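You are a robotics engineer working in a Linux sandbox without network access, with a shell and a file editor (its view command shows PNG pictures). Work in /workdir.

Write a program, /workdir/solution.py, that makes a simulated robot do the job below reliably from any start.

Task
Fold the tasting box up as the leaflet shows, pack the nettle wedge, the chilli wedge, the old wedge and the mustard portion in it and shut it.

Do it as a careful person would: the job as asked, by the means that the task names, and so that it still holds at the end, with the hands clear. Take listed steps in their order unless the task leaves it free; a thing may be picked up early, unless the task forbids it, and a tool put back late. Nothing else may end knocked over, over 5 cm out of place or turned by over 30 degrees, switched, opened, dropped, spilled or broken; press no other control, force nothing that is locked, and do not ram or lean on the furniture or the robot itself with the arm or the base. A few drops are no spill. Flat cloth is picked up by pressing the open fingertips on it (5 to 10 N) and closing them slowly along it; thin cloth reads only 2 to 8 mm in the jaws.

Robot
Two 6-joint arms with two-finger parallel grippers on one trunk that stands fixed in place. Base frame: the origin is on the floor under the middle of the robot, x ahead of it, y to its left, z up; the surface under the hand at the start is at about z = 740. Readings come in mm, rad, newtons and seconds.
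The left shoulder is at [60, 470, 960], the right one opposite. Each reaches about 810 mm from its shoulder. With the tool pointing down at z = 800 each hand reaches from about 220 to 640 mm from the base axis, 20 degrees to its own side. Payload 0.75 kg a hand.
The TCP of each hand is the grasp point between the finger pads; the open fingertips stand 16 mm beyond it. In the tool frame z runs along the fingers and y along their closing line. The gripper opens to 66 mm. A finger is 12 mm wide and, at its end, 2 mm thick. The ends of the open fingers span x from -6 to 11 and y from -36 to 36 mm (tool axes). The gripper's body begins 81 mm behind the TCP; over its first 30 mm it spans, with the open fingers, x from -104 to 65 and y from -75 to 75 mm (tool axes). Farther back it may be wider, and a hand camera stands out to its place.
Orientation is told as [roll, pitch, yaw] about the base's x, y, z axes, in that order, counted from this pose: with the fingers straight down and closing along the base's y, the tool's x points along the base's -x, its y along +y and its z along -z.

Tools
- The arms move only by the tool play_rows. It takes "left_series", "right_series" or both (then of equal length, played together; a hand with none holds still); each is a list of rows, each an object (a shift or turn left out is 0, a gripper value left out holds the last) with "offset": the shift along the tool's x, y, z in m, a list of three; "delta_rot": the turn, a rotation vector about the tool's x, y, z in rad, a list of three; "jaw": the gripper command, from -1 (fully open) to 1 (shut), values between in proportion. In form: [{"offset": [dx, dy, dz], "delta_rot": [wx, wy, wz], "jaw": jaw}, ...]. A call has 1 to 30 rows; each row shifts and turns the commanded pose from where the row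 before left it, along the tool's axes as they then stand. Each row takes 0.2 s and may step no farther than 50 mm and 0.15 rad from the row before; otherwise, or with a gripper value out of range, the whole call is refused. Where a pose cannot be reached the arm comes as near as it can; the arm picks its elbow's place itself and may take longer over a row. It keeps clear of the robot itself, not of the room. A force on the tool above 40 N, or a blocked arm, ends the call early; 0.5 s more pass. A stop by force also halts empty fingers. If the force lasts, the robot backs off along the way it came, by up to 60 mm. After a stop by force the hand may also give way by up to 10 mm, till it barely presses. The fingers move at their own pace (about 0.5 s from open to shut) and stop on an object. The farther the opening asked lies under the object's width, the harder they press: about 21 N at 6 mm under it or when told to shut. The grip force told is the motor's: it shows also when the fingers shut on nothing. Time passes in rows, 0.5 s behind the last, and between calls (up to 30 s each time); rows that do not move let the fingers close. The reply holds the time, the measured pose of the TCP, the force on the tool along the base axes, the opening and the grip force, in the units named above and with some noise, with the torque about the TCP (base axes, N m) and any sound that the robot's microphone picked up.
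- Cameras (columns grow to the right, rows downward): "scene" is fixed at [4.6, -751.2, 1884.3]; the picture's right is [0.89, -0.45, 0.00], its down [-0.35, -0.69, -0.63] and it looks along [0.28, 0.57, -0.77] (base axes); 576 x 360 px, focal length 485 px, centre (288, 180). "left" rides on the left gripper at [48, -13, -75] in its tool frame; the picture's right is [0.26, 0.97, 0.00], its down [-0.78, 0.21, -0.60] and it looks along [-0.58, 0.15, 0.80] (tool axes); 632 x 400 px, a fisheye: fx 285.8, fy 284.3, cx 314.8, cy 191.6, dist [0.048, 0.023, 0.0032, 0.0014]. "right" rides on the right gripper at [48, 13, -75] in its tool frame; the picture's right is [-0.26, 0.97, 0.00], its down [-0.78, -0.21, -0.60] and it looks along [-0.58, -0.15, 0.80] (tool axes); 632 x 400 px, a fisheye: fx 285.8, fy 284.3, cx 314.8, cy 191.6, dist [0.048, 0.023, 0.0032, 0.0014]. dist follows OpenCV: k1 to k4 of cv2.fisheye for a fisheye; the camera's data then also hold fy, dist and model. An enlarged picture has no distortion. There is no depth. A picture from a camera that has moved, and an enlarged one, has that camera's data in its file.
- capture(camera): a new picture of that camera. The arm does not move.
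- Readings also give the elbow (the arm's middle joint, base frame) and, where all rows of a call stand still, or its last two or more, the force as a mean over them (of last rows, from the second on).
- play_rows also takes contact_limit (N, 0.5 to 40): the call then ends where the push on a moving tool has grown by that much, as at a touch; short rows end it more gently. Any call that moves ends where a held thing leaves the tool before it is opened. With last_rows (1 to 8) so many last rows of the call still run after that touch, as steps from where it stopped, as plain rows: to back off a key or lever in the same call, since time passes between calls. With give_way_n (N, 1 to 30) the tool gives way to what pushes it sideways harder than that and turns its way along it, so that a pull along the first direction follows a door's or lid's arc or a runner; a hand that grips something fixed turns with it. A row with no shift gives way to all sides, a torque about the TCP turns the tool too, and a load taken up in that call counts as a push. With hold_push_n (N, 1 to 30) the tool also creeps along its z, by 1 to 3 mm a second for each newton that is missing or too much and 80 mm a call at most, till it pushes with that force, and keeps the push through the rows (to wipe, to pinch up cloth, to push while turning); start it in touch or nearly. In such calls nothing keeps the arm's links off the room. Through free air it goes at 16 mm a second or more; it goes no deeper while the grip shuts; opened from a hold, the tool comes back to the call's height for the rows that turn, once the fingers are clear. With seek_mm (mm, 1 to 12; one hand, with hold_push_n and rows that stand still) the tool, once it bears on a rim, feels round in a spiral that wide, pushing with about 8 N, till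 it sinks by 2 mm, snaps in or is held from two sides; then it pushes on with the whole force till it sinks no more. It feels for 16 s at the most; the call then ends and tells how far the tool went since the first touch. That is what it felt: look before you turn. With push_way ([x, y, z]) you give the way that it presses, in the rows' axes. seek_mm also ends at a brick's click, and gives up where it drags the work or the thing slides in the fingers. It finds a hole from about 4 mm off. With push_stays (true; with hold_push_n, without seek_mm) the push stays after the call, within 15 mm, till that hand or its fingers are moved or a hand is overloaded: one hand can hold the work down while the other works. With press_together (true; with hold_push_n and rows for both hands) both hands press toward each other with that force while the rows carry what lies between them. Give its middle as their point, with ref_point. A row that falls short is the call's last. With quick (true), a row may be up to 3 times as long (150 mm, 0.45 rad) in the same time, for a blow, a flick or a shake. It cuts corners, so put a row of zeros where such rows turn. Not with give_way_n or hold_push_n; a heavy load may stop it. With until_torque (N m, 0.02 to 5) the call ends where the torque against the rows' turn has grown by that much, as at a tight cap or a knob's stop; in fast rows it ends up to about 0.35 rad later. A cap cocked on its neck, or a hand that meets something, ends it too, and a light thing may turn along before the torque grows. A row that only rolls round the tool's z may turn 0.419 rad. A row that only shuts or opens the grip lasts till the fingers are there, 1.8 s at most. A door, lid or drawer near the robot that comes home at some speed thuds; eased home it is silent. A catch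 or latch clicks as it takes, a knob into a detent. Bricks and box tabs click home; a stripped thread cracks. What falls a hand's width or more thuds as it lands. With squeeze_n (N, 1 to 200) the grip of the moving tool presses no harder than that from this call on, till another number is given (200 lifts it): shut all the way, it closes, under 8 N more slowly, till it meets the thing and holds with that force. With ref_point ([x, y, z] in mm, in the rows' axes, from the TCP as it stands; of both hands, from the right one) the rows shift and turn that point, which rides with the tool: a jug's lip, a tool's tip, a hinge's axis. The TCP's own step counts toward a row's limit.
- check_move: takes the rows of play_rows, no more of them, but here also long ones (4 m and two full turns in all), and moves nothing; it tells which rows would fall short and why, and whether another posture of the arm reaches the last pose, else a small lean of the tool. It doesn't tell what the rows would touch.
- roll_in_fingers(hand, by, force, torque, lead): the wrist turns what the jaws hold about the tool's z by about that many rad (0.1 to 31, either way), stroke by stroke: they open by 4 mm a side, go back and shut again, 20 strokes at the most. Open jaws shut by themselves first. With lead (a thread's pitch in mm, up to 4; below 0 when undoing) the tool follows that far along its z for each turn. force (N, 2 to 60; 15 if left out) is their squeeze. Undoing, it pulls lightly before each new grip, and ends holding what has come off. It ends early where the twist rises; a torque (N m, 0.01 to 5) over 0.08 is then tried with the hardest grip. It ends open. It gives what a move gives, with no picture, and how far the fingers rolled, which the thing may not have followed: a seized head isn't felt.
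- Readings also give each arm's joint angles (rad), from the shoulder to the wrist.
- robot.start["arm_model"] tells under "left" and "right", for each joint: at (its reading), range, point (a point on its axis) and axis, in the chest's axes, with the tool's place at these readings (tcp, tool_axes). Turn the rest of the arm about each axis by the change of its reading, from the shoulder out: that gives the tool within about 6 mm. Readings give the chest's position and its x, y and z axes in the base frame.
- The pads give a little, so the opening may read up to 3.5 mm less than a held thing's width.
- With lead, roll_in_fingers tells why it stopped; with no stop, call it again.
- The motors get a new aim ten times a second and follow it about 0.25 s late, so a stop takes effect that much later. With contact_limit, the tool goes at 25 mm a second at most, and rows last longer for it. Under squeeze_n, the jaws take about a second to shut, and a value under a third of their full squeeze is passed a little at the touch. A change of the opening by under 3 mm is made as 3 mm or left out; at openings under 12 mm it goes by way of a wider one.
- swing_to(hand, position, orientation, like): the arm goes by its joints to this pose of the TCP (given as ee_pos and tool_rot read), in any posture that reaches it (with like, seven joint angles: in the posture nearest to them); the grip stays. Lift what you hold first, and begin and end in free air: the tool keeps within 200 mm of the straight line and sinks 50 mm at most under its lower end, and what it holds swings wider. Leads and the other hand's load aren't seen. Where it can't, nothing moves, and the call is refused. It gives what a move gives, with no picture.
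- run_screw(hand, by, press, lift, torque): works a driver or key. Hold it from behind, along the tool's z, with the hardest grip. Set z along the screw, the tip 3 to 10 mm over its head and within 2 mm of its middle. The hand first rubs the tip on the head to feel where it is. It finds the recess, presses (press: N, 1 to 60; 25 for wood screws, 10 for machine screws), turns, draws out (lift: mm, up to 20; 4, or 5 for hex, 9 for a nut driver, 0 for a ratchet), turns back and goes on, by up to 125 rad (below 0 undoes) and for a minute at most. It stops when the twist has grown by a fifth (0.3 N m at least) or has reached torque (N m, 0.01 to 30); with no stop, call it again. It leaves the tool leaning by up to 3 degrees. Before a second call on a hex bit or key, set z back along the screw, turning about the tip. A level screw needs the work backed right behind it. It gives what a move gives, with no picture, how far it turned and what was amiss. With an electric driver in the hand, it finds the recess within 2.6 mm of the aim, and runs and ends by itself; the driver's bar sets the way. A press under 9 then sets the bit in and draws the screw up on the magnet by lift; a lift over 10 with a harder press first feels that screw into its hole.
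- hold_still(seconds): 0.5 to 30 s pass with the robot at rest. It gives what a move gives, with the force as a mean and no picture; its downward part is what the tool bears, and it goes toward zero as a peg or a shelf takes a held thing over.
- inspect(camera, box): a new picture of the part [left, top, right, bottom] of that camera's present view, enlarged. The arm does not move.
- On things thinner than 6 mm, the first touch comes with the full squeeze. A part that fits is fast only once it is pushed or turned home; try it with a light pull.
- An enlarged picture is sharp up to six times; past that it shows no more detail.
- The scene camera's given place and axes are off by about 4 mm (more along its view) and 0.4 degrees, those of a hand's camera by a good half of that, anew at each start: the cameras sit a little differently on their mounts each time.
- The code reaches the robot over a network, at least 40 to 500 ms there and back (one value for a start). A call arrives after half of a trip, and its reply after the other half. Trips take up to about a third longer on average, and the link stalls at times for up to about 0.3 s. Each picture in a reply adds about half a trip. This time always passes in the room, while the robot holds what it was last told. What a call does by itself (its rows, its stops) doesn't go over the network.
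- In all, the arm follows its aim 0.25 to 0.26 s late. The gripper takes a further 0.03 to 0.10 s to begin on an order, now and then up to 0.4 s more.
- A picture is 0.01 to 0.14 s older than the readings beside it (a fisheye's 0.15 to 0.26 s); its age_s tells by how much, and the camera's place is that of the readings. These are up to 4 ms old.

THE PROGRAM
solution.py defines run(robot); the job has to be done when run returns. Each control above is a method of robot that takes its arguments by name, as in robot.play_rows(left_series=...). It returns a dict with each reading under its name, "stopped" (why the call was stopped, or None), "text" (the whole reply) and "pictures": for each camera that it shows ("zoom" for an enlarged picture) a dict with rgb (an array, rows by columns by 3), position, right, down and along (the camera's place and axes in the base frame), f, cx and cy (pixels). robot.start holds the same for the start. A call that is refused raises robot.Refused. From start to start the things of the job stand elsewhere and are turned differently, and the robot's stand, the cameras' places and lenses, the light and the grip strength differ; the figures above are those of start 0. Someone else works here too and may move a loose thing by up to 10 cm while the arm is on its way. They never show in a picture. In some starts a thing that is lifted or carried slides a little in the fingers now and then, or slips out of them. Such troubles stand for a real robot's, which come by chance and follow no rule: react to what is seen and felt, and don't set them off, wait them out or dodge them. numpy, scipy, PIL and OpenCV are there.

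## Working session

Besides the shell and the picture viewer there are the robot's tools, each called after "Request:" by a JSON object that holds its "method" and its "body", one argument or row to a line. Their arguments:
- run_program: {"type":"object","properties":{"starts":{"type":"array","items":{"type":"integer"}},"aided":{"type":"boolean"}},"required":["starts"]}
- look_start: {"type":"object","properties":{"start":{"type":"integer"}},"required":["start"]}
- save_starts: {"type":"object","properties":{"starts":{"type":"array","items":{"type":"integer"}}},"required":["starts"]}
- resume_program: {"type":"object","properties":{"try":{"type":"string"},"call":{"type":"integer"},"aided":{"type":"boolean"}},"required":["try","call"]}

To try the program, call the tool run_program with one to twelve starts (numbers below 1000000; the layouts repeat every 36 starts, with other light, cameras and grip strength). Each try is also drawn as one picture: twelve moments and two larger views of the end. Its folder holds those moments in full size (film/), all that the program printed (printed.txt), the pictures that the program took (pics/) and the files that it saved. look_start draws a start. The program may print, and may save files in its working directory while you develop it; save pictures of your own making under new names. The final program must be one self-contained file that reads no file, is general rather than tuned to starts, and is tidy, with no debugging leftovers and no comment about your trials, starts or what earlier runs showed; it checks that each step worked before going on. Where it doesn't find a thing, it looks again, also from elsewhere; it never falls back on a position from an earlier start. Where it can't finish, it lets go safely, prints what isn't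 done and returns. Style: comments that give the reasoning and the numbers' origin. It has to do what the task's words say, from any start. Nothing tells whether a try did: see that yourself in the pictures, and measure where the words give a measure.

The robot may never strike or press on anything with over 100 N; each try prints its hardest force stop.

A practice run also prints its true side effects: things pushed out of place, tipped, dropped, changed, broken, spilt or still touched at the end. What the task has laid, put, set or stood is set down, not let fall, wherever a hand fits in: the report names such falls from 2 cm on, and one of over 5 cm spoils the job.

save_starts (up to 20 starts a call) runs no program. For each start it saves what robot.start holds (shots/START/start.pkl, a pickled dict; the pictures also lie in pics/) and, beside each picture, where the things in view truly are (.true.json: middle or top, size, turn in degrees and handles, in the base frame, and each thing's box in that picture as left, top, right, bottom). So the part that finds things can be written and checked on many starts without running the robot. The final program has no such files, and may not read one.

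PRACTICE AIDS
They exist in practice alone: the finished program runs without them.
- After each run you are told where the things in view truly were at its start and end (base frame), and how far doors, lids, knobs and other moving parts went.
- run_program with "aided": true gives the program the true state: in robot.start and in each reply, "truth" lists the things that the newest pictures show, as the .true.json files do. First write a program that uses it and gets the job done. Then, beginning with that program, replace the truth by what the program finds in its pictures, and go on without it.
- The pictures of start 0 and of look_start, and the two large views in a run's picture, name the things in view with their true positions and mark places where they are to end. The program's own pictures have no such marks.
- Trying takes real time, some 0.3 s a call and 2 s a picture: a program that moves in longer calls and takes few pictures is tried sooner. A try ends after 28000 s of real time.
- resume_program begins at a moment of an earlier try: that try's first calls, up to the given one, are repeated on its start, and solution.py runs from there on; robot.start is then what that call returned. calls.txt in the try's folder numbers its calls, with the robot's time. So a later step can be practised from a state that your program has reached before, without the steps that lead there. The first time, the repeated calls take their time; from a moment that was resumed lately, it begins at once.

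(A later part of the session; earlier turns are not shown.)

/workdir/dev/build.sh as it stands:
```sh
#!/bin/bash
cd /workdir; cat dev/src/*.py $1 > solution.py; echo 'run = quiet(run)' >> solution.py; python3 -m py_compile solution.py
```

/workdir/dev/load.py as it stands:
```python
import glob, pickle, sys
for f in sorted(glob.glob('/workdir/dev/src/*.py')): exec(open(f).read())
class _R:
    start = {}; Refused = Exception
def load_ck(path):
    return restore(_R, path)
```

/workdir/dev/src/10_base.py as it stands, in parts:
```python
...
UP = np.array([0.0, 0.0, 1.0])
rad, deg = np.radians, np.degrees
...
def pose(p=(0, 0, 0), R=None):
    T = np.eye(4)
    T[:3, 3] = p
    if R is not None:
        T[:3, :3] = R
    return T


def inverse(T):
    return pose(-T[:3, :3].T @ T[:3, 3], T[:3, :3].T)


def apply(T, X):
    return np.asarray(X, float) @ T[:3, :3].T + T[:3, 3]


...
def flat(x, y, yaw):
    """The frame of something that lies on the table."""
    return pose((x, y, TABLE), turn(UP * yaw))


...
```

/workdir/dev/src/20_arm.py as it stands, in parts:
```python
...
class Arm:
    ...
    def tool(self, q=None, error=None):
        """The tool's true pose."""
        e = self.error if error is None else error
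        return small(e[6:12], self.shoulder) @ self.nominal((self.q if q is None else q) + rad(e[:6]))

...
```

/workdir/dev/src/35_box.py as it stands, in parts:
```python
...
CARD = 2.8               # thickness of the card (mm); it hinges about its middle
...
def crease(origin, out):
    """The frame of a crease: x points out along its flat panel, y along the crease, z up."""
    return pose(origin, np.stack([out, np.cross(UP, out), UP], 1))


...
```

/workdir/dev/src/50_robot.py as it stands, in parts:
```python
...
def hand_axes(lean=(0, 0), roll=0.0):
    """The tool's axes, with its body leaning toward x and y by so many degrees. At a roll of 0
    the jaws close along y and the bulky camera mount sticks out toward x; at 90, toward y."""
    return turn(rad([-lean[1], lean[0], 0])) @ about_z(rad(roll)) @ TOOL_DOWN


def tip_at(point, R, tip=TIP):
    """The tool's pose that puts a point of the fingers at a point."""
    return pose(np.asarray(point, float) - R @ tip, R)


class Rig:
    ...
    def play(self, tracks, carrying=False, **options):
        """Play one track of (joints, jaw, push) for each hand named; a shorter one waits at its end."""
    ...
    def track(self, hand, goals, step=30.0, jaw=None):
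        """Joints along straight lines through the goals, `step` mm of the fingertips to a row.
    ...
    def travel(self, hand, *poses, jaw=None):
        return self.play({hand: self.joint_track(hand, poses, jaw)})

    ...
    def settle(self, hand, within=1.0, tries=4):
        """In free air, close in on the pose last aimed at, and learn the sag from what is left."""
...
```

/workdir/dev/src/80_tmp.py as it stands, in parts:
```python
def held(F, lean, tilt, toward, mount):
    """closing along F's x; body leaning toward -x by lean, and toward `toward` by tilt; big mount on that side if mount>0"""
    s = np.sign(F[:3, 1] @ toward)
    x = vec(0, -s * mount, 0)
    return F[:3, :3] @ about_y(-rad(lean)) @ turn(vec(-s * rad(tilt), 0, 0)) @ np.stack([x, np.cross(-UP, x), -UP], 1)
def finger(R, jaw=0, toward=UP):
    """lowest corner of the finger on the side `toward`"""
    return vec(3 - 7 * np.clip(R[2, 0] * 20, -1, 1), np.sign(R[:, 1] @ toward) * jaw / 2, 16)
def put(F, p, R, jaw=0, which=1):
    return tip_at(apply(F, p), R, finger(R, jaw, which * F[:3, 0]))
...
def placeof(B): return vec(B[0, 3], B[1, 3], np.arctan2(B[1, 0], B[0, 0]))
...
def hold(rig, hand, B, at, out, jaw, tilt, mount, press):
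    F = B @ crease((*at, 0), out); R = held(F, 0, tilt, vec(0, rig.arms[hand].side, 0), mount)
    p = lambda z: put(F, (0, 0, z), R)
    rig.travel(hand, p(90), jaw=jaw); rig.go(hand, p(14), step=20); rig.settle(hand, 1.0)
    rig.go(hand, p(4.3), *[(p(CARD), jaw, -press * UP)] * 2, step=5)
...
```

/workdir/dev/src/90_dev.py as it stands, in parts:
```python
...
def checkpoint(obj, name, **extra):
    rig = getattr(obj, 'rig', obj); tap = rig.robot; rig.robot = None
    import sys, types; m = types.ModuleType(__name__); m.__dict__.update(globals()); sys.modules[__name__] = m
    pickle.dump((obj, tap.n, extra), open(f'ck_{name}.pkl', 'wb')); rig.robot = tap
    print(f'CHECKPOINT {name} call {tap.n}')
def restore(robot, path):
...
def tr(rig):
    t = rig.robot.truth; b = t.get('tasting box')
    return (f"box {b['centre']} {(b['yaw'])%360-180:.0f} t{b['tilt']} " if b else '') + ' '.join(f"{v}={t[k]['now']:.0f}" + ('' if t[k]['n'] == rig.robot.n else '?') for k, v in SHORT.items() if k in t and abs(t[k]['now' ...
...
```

Request:
{"method": "resume_program", "body": {
  "try": "056_start13",
  "call": 74,
  "aided": true
}}

```text
start 13: the program ran to its end; ended at 211 s after 72 calls; force stops 0; side effects: wj box is still touched; picture: runs/058_start13/film.png
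truly, at the start (base frame, mm): tasting box middle [413.0, 60.0, 741.0], turned -178.0 degrees; nettle wedge middle [641.0, 305.0, 752.0], turned 8.0 degrees; tasting box inside top [413.0, 58.0, 743.0], turned -178.0 degrees; chilli wedge middle [595.0, 455.0, 752.0], turned -127.0 degrees; old wedge middle [450.0, -440.0, 752.0], turned 29.0 degrees; mustard portion middle [578.0, -346.0, 752.0], turned -155.0 degrees; tasting box lid middle [422.0, -181.0, 741.0], turned to 0.0 degrees (shut 90.0, open 0.0); tasting box right lid wing middle [315.0, -189.0, 741.0], turned to 0.0 degrees (shut 90.0, open 0.0); tasting box back wall middle [418.0, -63.0, 741.0], turned to -0.0 degrees (shut 90.0, open 0.0); tasting box right back ear middle [300.0, -67.0, 741.0], turned to 0.0 degrees (shut 90.0, open 0.0); tasting box lid flap middle [427.0, -295.0, 741.0], turned to 0.0 degrees (shut 90.0, open 0.0); tasting box left lid wing middle [530.0, -180.0, 741.0], turned to 0.0 degrees (shut 90.0, open 0.0); tasting box wall top middle [407.0, 213.0, 741.0], turned to -0.0 degrees (shut 90.0, open 0.0); tasting box inner wall middle [405.0, 242.0, 741.0], turned to -0.0 degrees (shut 90.0, open 0.0); tasting box front wall middle [408.0, 183.0, 741.0], turned to -0.0 degrees (shut 90.0, open 0.0); tasting box right front ear middle [290.0, 177.0, 741.0], turned to -0.0 degrees (shut 90.0, open 0.0)
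truly, at the end (base frame, mm): tasting box middle [375.0, 54.0, 741.0], turned -175.0 degrees; nettle wedge middle [641.0, 305.0, 752.0], turned 8.0 degrees; tasting box inside top [375.0, 52.0, 743.0], turned -175.0 degrees; chilli wedge middle [595.0, 455.0, 752.0], turned -127.0 degrees; old wedge middle [450.0, -440.0, 752.0], turned 29.0 degrees; mustard portion middle [578.0, -346.0, 752.0], turned -155.0 degrees; tasting box left front ear middle [483.0, 185.0, 742.0], turned to 0.0 degrees (shut 90.0, open 0.0); tasting box left side middle [493.0, 63.0, 742.0], turned to 0.8 degrees (shut 90.0, open 0.0); tasting box front wall middle [365.0, 176.0, 742.0], turned to 0.1 degrees (shut 90.0, open 0.0); tasting box back wall middle [386.0, -69.0, 741.0], turned to 0.0 degrees (shut 90.0, open 0.0); tasting box right side middle [257.0, 44.0, 742.0], turned to 0.0 degrees (shut 90.0, open 0.0); tasting box wall top middle [362.0, 206.0, 742.0], turned to -0.0 degrees (shut 90.0, open 0.0); tasting box left back ear middle [503.0, -59.0, 742.0], turned to 0.1 degrees (shut 90.0, open 0.0); tasting box inner wall middle [360.0, 235.0, 742.0], turned to 0.0 degrees (shut 90.0, open 0.0); tasting box right front ear middle [247.0, 166.0, 742.0], turned to 0.0 degrees (shut 90.0, open 0.0); tasting box right back ear middle [268.0, -78.0, 742.0], turned to 0.0 degrees (shut 90.0, open 0.0)
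truly, parts that move: tasting box lid turns from 90 (shut) to 0 (open) degrees: 0 at the start, 0 to 0 on the way, 0 at the end; tasting box right lid wing turns from 90 (shut) to 0 (open) degrees: 0 at the start, 0 to 0 on the way, 0 at the end; tasting box back wall turns from 90 (shut) to 0 (open) degrees: -0 at the start, -0 to -0 on the way, 0 at the end; tasting box right back ear turns from 90 (shut) to 0 (open) degrees: 0 at the start, 0 to 0 on the way, 0 at the end; tasting box lid flap turns from 90 (shut) to 0 (open) degrees: 0 at the start, 0 to 0 on the way, 0 at the end; tasting box left lid wing turns from 90 (shut) to 0 (open) degrees: 0 at the start, 0 to 0 on the way, 0 at the end; tasting box wall top turns from 90 (shut) to 0 (open) degrees: -0 at the start, -0 to -0 on the way, -0 at the end; tasting box inner wall turns from 90 (shut) to 0 (open) degrees: -0 at the start, -0 to -0 on the way, 0 at the end
N12 lean-4 tilt0 (49.8,0.4) f(-8,-7) 1| (49.7,1.2) f(-12,3) 2| (46.6,4.2) f(-12,3) 4| (25.2,5.9) f(-3,1) 1| (62.6,15.0) f(-0,-1) 1| box [375.0, 54.0, 741.0] 5 t
CHECKPOINT lift call 146
```

```bash
cd /workdir; cut -c1-400 $(ls -d runs/* | tail -1)/log.txt
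```

```text
[393.3  59.8   0. ] box [392.0, 60.0, 742.0] 0 t0 
CHECKPOINT drag call 82
N7 lean-4 tilt0 (54.0,0.1) f(-7,-4) -0| (53.7,3.6) f(-9,3) 4| (53.0,9.7) f(-9,2) 10| (62.6,13.1) f(-1,-0) 0| box [391.0, 60.0, 741.0] 0 t
N10 lean-4 tilt0 (53.8,0.3) f(-9,-5) -0| (53.6,1.6) f(-13,4) 2| (50.6,4.4) f(-13,6) 3| (63.0,12.3) f(-2,1) 1| box [389.0, 59.0, 741.0] 1 t
N14 lean-4 tilt0 (51.5,0.4) f(-11,-6) -0| (48.6,1.1) f(-12,1) 1| (45.9,4.1) f(-12,2) 3| (60.9,11.7) f(-0,0) 0| box [384.0, 55.0, 741.0] 2 t
N10 lean-7 tilt0 (51.1,0.2) f(-8,-6) -0| (51.4,1.3) f(-11,3) 1| (50.7,6.0) f(-13,5) 6| (61.0,12.2) f(0,-0) 1| box [384.0, 56.0, 741.0] 3 t
N14 lean-7 tilt0 (50.0,0.6) f(-10,-7) 1| (50.0,1.0) f(-14,2) 2| (44.9,2.3) f(-12,4) 2| (61.8,13.6) f(0,-1) 1| box [379.0, 54.0, 741.0] 4 t
N12 lean-4 tilt0 (49.8,0.4) f(-8,-7) 1| (49.7,1.2) f(-12,3) 2| (46.6,4.2) f(-12,3) 4| (25.2,5.9) f(-3,1) 1| (62.6,15.0) f(-0,-1) 1| box [375.0, 54.0, 741.0] 5 t
CHECKPOINT lift call 146
```

```bash
cd /workdir
cat > dev/exp/e30.py <<'E'
def trial(rig, hand, F, length, sq, ff, press, top, w0=64, dz=3.3):
    out = F[:3, 0]; other = 'right' if hand == 'left' else 'left'; o = rig.arms[other]; own = V * rig.arms[hand].side; log = []; arm = rig.arms[hand]
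    def go(*goals, step=5, **k):
        tk = rig.track(hand, goals, step); rig.play({hand: tk, other: [(o.aim, None, -26 * UP - 0.7 * p * (1, 1, 0)) for _, _, p in tk]}, **k)
    def note(tag=''):
        T = inverse(F) @ arm.tool(); R = T[:3, :3]; a, b = apply(T, finger(R, arm.width, -U)), apply(T, finger(R, arm.width, U))
        t = rig.robot.truth.get('left side' if out[0] > 0 else 'right side', {'now': 0})
        log.append(f"{tag}({a[0]:.1f},{a[2]:.1f} {b[0]:.1f},{b[2]:.1f}) g{rig.robot.last.get(hand + '_grasp_force', 0):.0f} {t['now']:.1f}|"); return b
    outer = lambda x, z, lean, w=w0: put(F, (x, 0, z), held(F, lean, 0, own, 1), w, 1)
    rig.travel(hand, outer(length + 5, 25, -4), jaw=w0); rig.go(hand, outer(length + 5, 6, -4), step=20); rig.settle(hand, 0.8)
    go((outer(length + 5, 1, -4), w0, 0 * UP), (outer(length + 4, 0, -4), w0, -4 * UP), *[(outer(length, 0, -4), w0, -4 * UP - 5 * out)] * 3)
    edge = note('edge')[0]
    inner = lambda lean: put(F, (edge - w0, 0, CARD), held(F, lean, 0, own, 1), w0, -1)
    go((outer(edge, 0, -3), w0, -4 * UP - 5 * out), *[(inner(-2), w0, -8 * UP - 5 * out)] * 2); note('both')
    go(*[(inner(-2), 0, -8 * UP - 5 * out)] * 6, squeeze_n=5); note('touch')
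    push = -press * UP - ff * out
    go((inner(-0.5), 0, -12 * UP - 5 * out), (inner(0), 0, push)); go(*[(inner(0), 0, push)] * 3, squeeze_n=sq); note('sq')
    for a in range(3, top + 1, 3):
        go((inner(a), 0, push)); note()
        if arm.width < length - 8: break
    else: go((inner(a / 2), 0, push), (inner(a / 4), 0, push))
    T = arm.tool(); w = min(arm.width + 8, 66)
    go((T, 0, -12 * UP)); go(*[(T, w, -12 * UP)] * 3, (T, w, 0 * UP), (pose(UP * 25) @ T, w, 0 * UP), step=15, squeeze_n=200); note('free')
    print(f'sq{sq} ff{ff} press{press}', ' '.join(log), tr(rig)[:28])
def run(robot):
    rig, ex = restore(robot, f'/workdir/runs/058_start13/ck_drag.pkl'); B = ex['B']; place = placeof(B); t0 = None
    def moved():
        if 'tasting box' not in rig.robot.truth: return B
        t = np.array(rig.robot.truth['tasting box']['centre'][:2]); return flat(*(place[:2] + t - t0), place[2])
    rig.note(rig.robot.hold_still(seconds=0.5))
    if 'tasting box' in rig.robot.truth: t0 = np.array(rig.robot.truth['tasting box']['centre'][:2])
    hold(rig, 'right', B, (0, 0), U, 40, 30, 1, 26)
    C = crease((91.5, 72, 0), U)
    rig.travel('left', tip_at((500, 200, 840), hand_axes((0, 0), 90)))
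    for sq, ff, press, top in ((13, 0, 26, 12), (13, 7, 26, 12), (9, 5, 20, 12), (19, 10, 26, 12), (14, 8, 24, 36)):
        trial(rig, 'left', moved() @ C, 53.5, sq, ff, press, top)
    checkpoint(rig, 'lift', B=moved())
E
python3 dev/dry.py dev/exp/e30.py | grep -v "^sq" | cut -c1-200; dev/build.sh dev/exp/e30.py
```

```text
right [-44. -13.  66.   4.  37. -41.] [ 51.  54. 133.  33.  58. 128.]
left [ -37.  -15.   48.   -4.   64. -125.] [  1.  60. 122.   1.  78.  -2.]
```

Request:
{"method": "resume_program", "body": {
  "try": "058_start13",
  "call": 82,
  "aided": true
}}

```text
start 13: the program ran to its end; ended at 287 s after 99 calls; force stops 0; side effects: wj box is still touched; wj box left side is still touched; picture: runs/059_start13/film.png
truly, at the start (base frame, mm): tasting box middle [413.0, 60.0, 741.0], turned -178.0 degrees; nettle wedge middle [641.0, 305.0, 752.0], turned 8.0 degrees; tasting box inside top [413.0, 58.0, 743.0], turned -178.0 degrees; chilli wedge middle [595.0, 455.0, 752.0], turned -127.0 degrees; old wedge middle [450.0, -440.0, 752.0], turned 29.0 degrees; mustard portion middle [578.0, -346.0, 752.0], turned -155.0 degrees; tasting box lid middle [422.0, -181.0, 741.0], turned to 0.0 degrees (shut 90.0, open 0.0); tasting box right lid wing middle [315.0, -189.0, 741.0], turned to 0.0 degrees (shut 90.0, open 0.0); tasting box back wall middle [418.0, -63.0, 741.0], turned to -0.0 degrees (shut 90.0, open 0.0); tasting box right back ear middle [300.0, -67.0, 741.0], turned to 0.0 degrees (shut 90.0, open 0.0); tasting box lid flap middle [427.0, -295.0, 741.0], turned to 0.0 degrees (shut 90.0, open 0.0); tasting box left lid wing middle [530.0, -180.0, 741.0], turned to 0.0 degrees (shut 90.0,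 open 0.0); tasting box wall top middle [407.0, 213.0, 741.0], turned to -0.0 degrees (shut 90.0, open 0.0); tasting box inner wall middle [405.0, 242.0, 741.0], turned to -0.0 degrees (shut 90.0, open 0.0); tasting box front wall middle [408.0, 183.0, 741.0], turned to -0.0 degrees (shut 90.0, open 0.0); tasting box right front ear middle [290.0, 177.0, 741.0], turned to -0.0 degrees (shut 90.0, open 0.0)
truly, at the end (base frame, mm): tasting box middle [379.0, 58.0, 741.0], turned -173.0 degrees; nettle wedge middle [641.0, 305.0, 752.0], turned 8.0 degrees; tasting box inside top [379.0, 57.0, 743.0], turned -173.0 degrees; chilli wedge middle [595.0, 455.0, 752.0], turned -127.0 degrees; old wedge middle [450.0, -440.0, 752.0], turned 29.0 degrees; mustard portion middle [578.0, -346.0, 752.0], turned -155.0 degrees; tasting box left front ear middle [474.0, 194.0, 760.0], turned to 0.0 degrees (shut 90.0, open 0.0); tasting box left side middle [489.0, 72.0, 760.0], turned to 43.0 degrees (shut 90.0, open 0.0); tasting box back wall middle [394.0, -64.0, 742.0], turned to 0.0 degrees (shut 90.0, open 0.0); tasting box front wall middle [364.0, 181.0, 742.0], turned to 0.1 degrees (shut 90.0, open 0.0); tasting box right side middle [261.0, 44.0, 742.0], turned to 0.0 degrees (shut 90.0, open 0.0); tasting box wall top middle [360.0, 210.0, 742.0], turned to -0.1 degrees (shut 90.0, open 0.0); tasting box left back ear middle [504.0, -50.0, 760.0], turned to 0.0 degrees (shut 90.0, open 0.0); tasting box inner wall middle [356.0, 240.0, 742.0], turned to 0.0 degrees (shut 90.0, open 0.0); tasting box right back ear middle [276.0, -78.0, 742.0], turned to 0.1 degrees (shut 90.0, open 0.0); tasting box right front ear middle [246.0, 166.0, 742.0], turned to 0.0 degrees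 (shut 90.0, open 0.0)
truly, parts that move: tasting box lid turns from 90 (shut) to 0 (open) degrees: 0 at the start, 0 to 0 on the way, 0 at the end; tasting box right lid wing turns from 90 (shut) to 0 (open) degrees: 0 at the start, 0 to 0 on the way, 0 at the end; tasting box back wall turns from 90 (shut) to 0 (open) degrees: -0 at the start, -0 to 0.1 on the way, 0 at the end; tasting box right back ear turns from 90 (shut) to 0 (open) degrees: 0 at the start, 0 to 0.1 on the way, 0.1 at the end; tasting box lid flap turns from 90 (shut) to 0 (open) degrees: 0 at the start, 0 to 0 on the way, 0 at the end; tasting box left lid wing turns from 90 (shut) to 0 (open) degrees: 0 at the start, 0 to 0 on the way, 0 at the end; tasting box wall top turns from 90 (shut) to 0 (open) degrees: -0 at the start, -0.1 to -0 on the way, -0.1 at the end; tasting box inner wall turns from 90 (shut) to 0 (open) degrees: -0 at the start, -0 to -0 on the way, 0 at the end
   !! call 181 {'l.cam-r.cam': 0, 'l-q6': 2, 'r.cam-l.cam': 0}
EXC Trouble('the left hand cannot reach [488. 131. 762.]') [('run', 1010), ('trial', 993), ('go', 978), ('track', 582)]
```

```bash
cd /workdir; cut -c1-900 $(ls -d runs/* | tail -1)/log.txt
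```

```text
sq13 ff0 press26 edge(-9.0,4.7 56.7,0.1) g0 0.0| both(-9.2,2.7 56.7,-0.2) g0 0.0| touch(-5.3,2.7 54.0,0.5) g5 0.6| sq(-5.3,2.9 54.0,2.3) g12 2.3| (-5.1,2.9 53.7,5.6) g11 5.9| (-5.4,3.1 53.2,9.0) g11 9.4| (-5.6,3.1 52.6,11.6) g11 12.4| (-5.5,3.3 51.8,14.9) g11 16.0| free(-3.0,28.7 62.4,32.0) g0 2.1| box [391.0, 59.0, 741.0] 1 t
sq13 ff7 press26 edge(-11.8,4.8 54.0,0.1) g1 2.1| both(-12.6,3.0 52.8,0.4) g1 2.4| touch(-12.1,3.1 52.5,1.0) g6 3.0| sq(-12.0,3.1 52.7,3.0) g12 5.1| (-12.2,3.2 52.2,6.6) g11 9.0| (-12.5,3.3 51.6,10.3) g11 12.8| (-12.5,3.4 50.7,13.5) g12 16.6| (-12.3,3.4 49.9,16.7) g11 20.1| free(-8.6,29.0 57.3,32.2) g0 5.7| box [389.0, 59.0, 741.0] 1 t
sq9 ff5 press20 edge(-12.5,4.8 53.3,0.1) g0 5.7| both(-13.1,2.8 52.8,0.2) g0 6.1| touch(-11.5,2.9 52.5,1.0) g6 6.7| sq(-11.1,3.0 52.5,3.1) g6 9.1| (-11.2,2.9 52.3,6.1) g5 12.5| (-11.2,2.9 51.6,9.6) g9 16.5| (-11.5,3.0 50.9,12.6) g8 19.6| (-11.3,3.2 50.2,16.0) g7 23.4| free(-6.9,28.1 58.9,31.2) g0 7.3| box [389.0, 59.0, 741.0] 2 t
sq19 ff10 press26 edge(-13.6,4.8 52.1,0.2) g0 7.3| both(-14.0,2.8 51.9,0.9) g1 8.2| touch(-12.4,2.6 51.6,1.0) g6 8.6| sq(-12.5,3.1 51.1,3.0) g18 10.4| (-13.0,3.1 47.7,6.6) g18 14.3| (-12.5,3.4 46.4,9.6) g12 17.5| (-9.8,3.5 44.6,12.0) g13 19.8| (-8.0,3.5 41.1,14.0) g19 21.6| free(-9.4,27.8 49.0,30.2) g0 7.7| box [384.0, 58.0, 741.0] 4 t
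   !! call 176 {'l.cam-r.cam': 7, 'r.cam-l.cam': 7}
   !! call 177 {'l.cam-r.cam': 1, 'r.cam-l.cam': 2}
   !! call 178 {'l.cam-r.cam': 0, 'r.cam-l.cam': 1}
   !! call 179 {'l.cam-r.cam': 2, 'r.cam-l.cam': 1}
   !! call 180 {'l.cam-r.cam': -2, 'r.cam-l.cam': 1}
   !! call 181 {'l.cam-r.cam': 0, 'l-q6': 2, 'r.cam-l.cam': 0}
EXC Trouble('the left hand cannot reach [488. 131. 762.]') [('run', 1010), ('trial', 993), ('go', 978), ('track', 582)]
```

```bash
cd /workdir; ls; ls dev dev/src dev/exp; wc -l dev/src/*.py
```

```text
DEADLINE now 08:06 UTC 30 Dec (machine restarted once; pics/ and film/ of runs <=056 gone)
Run 056: colour thresholds fail on starts 8, 14 (need adaptive). Straddle FAILS on 13 and 10 (fragile) -> try direct lift w/ holder and N~14. ck: 056_start13 call 74 ck_drag, 056_start10 call 82 ck_drag. dev/alltruth.pkl = truth of all 36 layouts.
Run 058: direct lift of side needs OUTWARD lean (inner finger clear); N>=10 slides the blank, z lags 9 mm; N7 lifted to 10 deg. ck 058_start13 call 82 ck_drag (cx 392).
__pycache__
dev
pics
runs
shots
solution.py
start0
dev:
alltruth.pkl
build.sh
cal1.py
cal2.py
cal3.py
cal4.pkl
cal4.py
dry.py
exp
geom.py
gripviews.pkl
k1.py
kin0.py
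lag1.py
lag2.py
lag3.py
leaf.py
lib0.py
list_starts.py
load.py
m0.png
m1.png
m2.png
p.sh
plot.py
rect0.py
servo1.py
servo2.py
snaps.py
src
t1.py
t2.py
top.py
v.png
v2.png
vis0.py
which

dev/exp:
d1.py
e1.py
e10.py
e11.py
e12.py
e13.py
e14.py
e15.py
e16.py
e17.py
e18.py
e19.py
e2.py
e20.py
e21.py
e22.py
e23.py
e24.py
e25.py
e26.py
e27.py
e28.py
e29.py
e3.py
e30.py
e4.py
e5.py
e6.py
e7.py
e8.py
e9.py

dev/src:
10_base.py
20_arm.py
30_vision.py
35_box.py
40_blank.py
50_robot.py
80_tmp.py
90_dev.py
   80 dev/src/10_base.py
  146 dev/src/20_arm.py
   38 dev/src/30_vision.py
   58 dev/src/35_box.py
  171 dev/src/40_blank.py
  215 dev/src/50_robot.py
  143 dev/src/80_tmp.py
  123 dev/src/90_dev.py
  974 total
```

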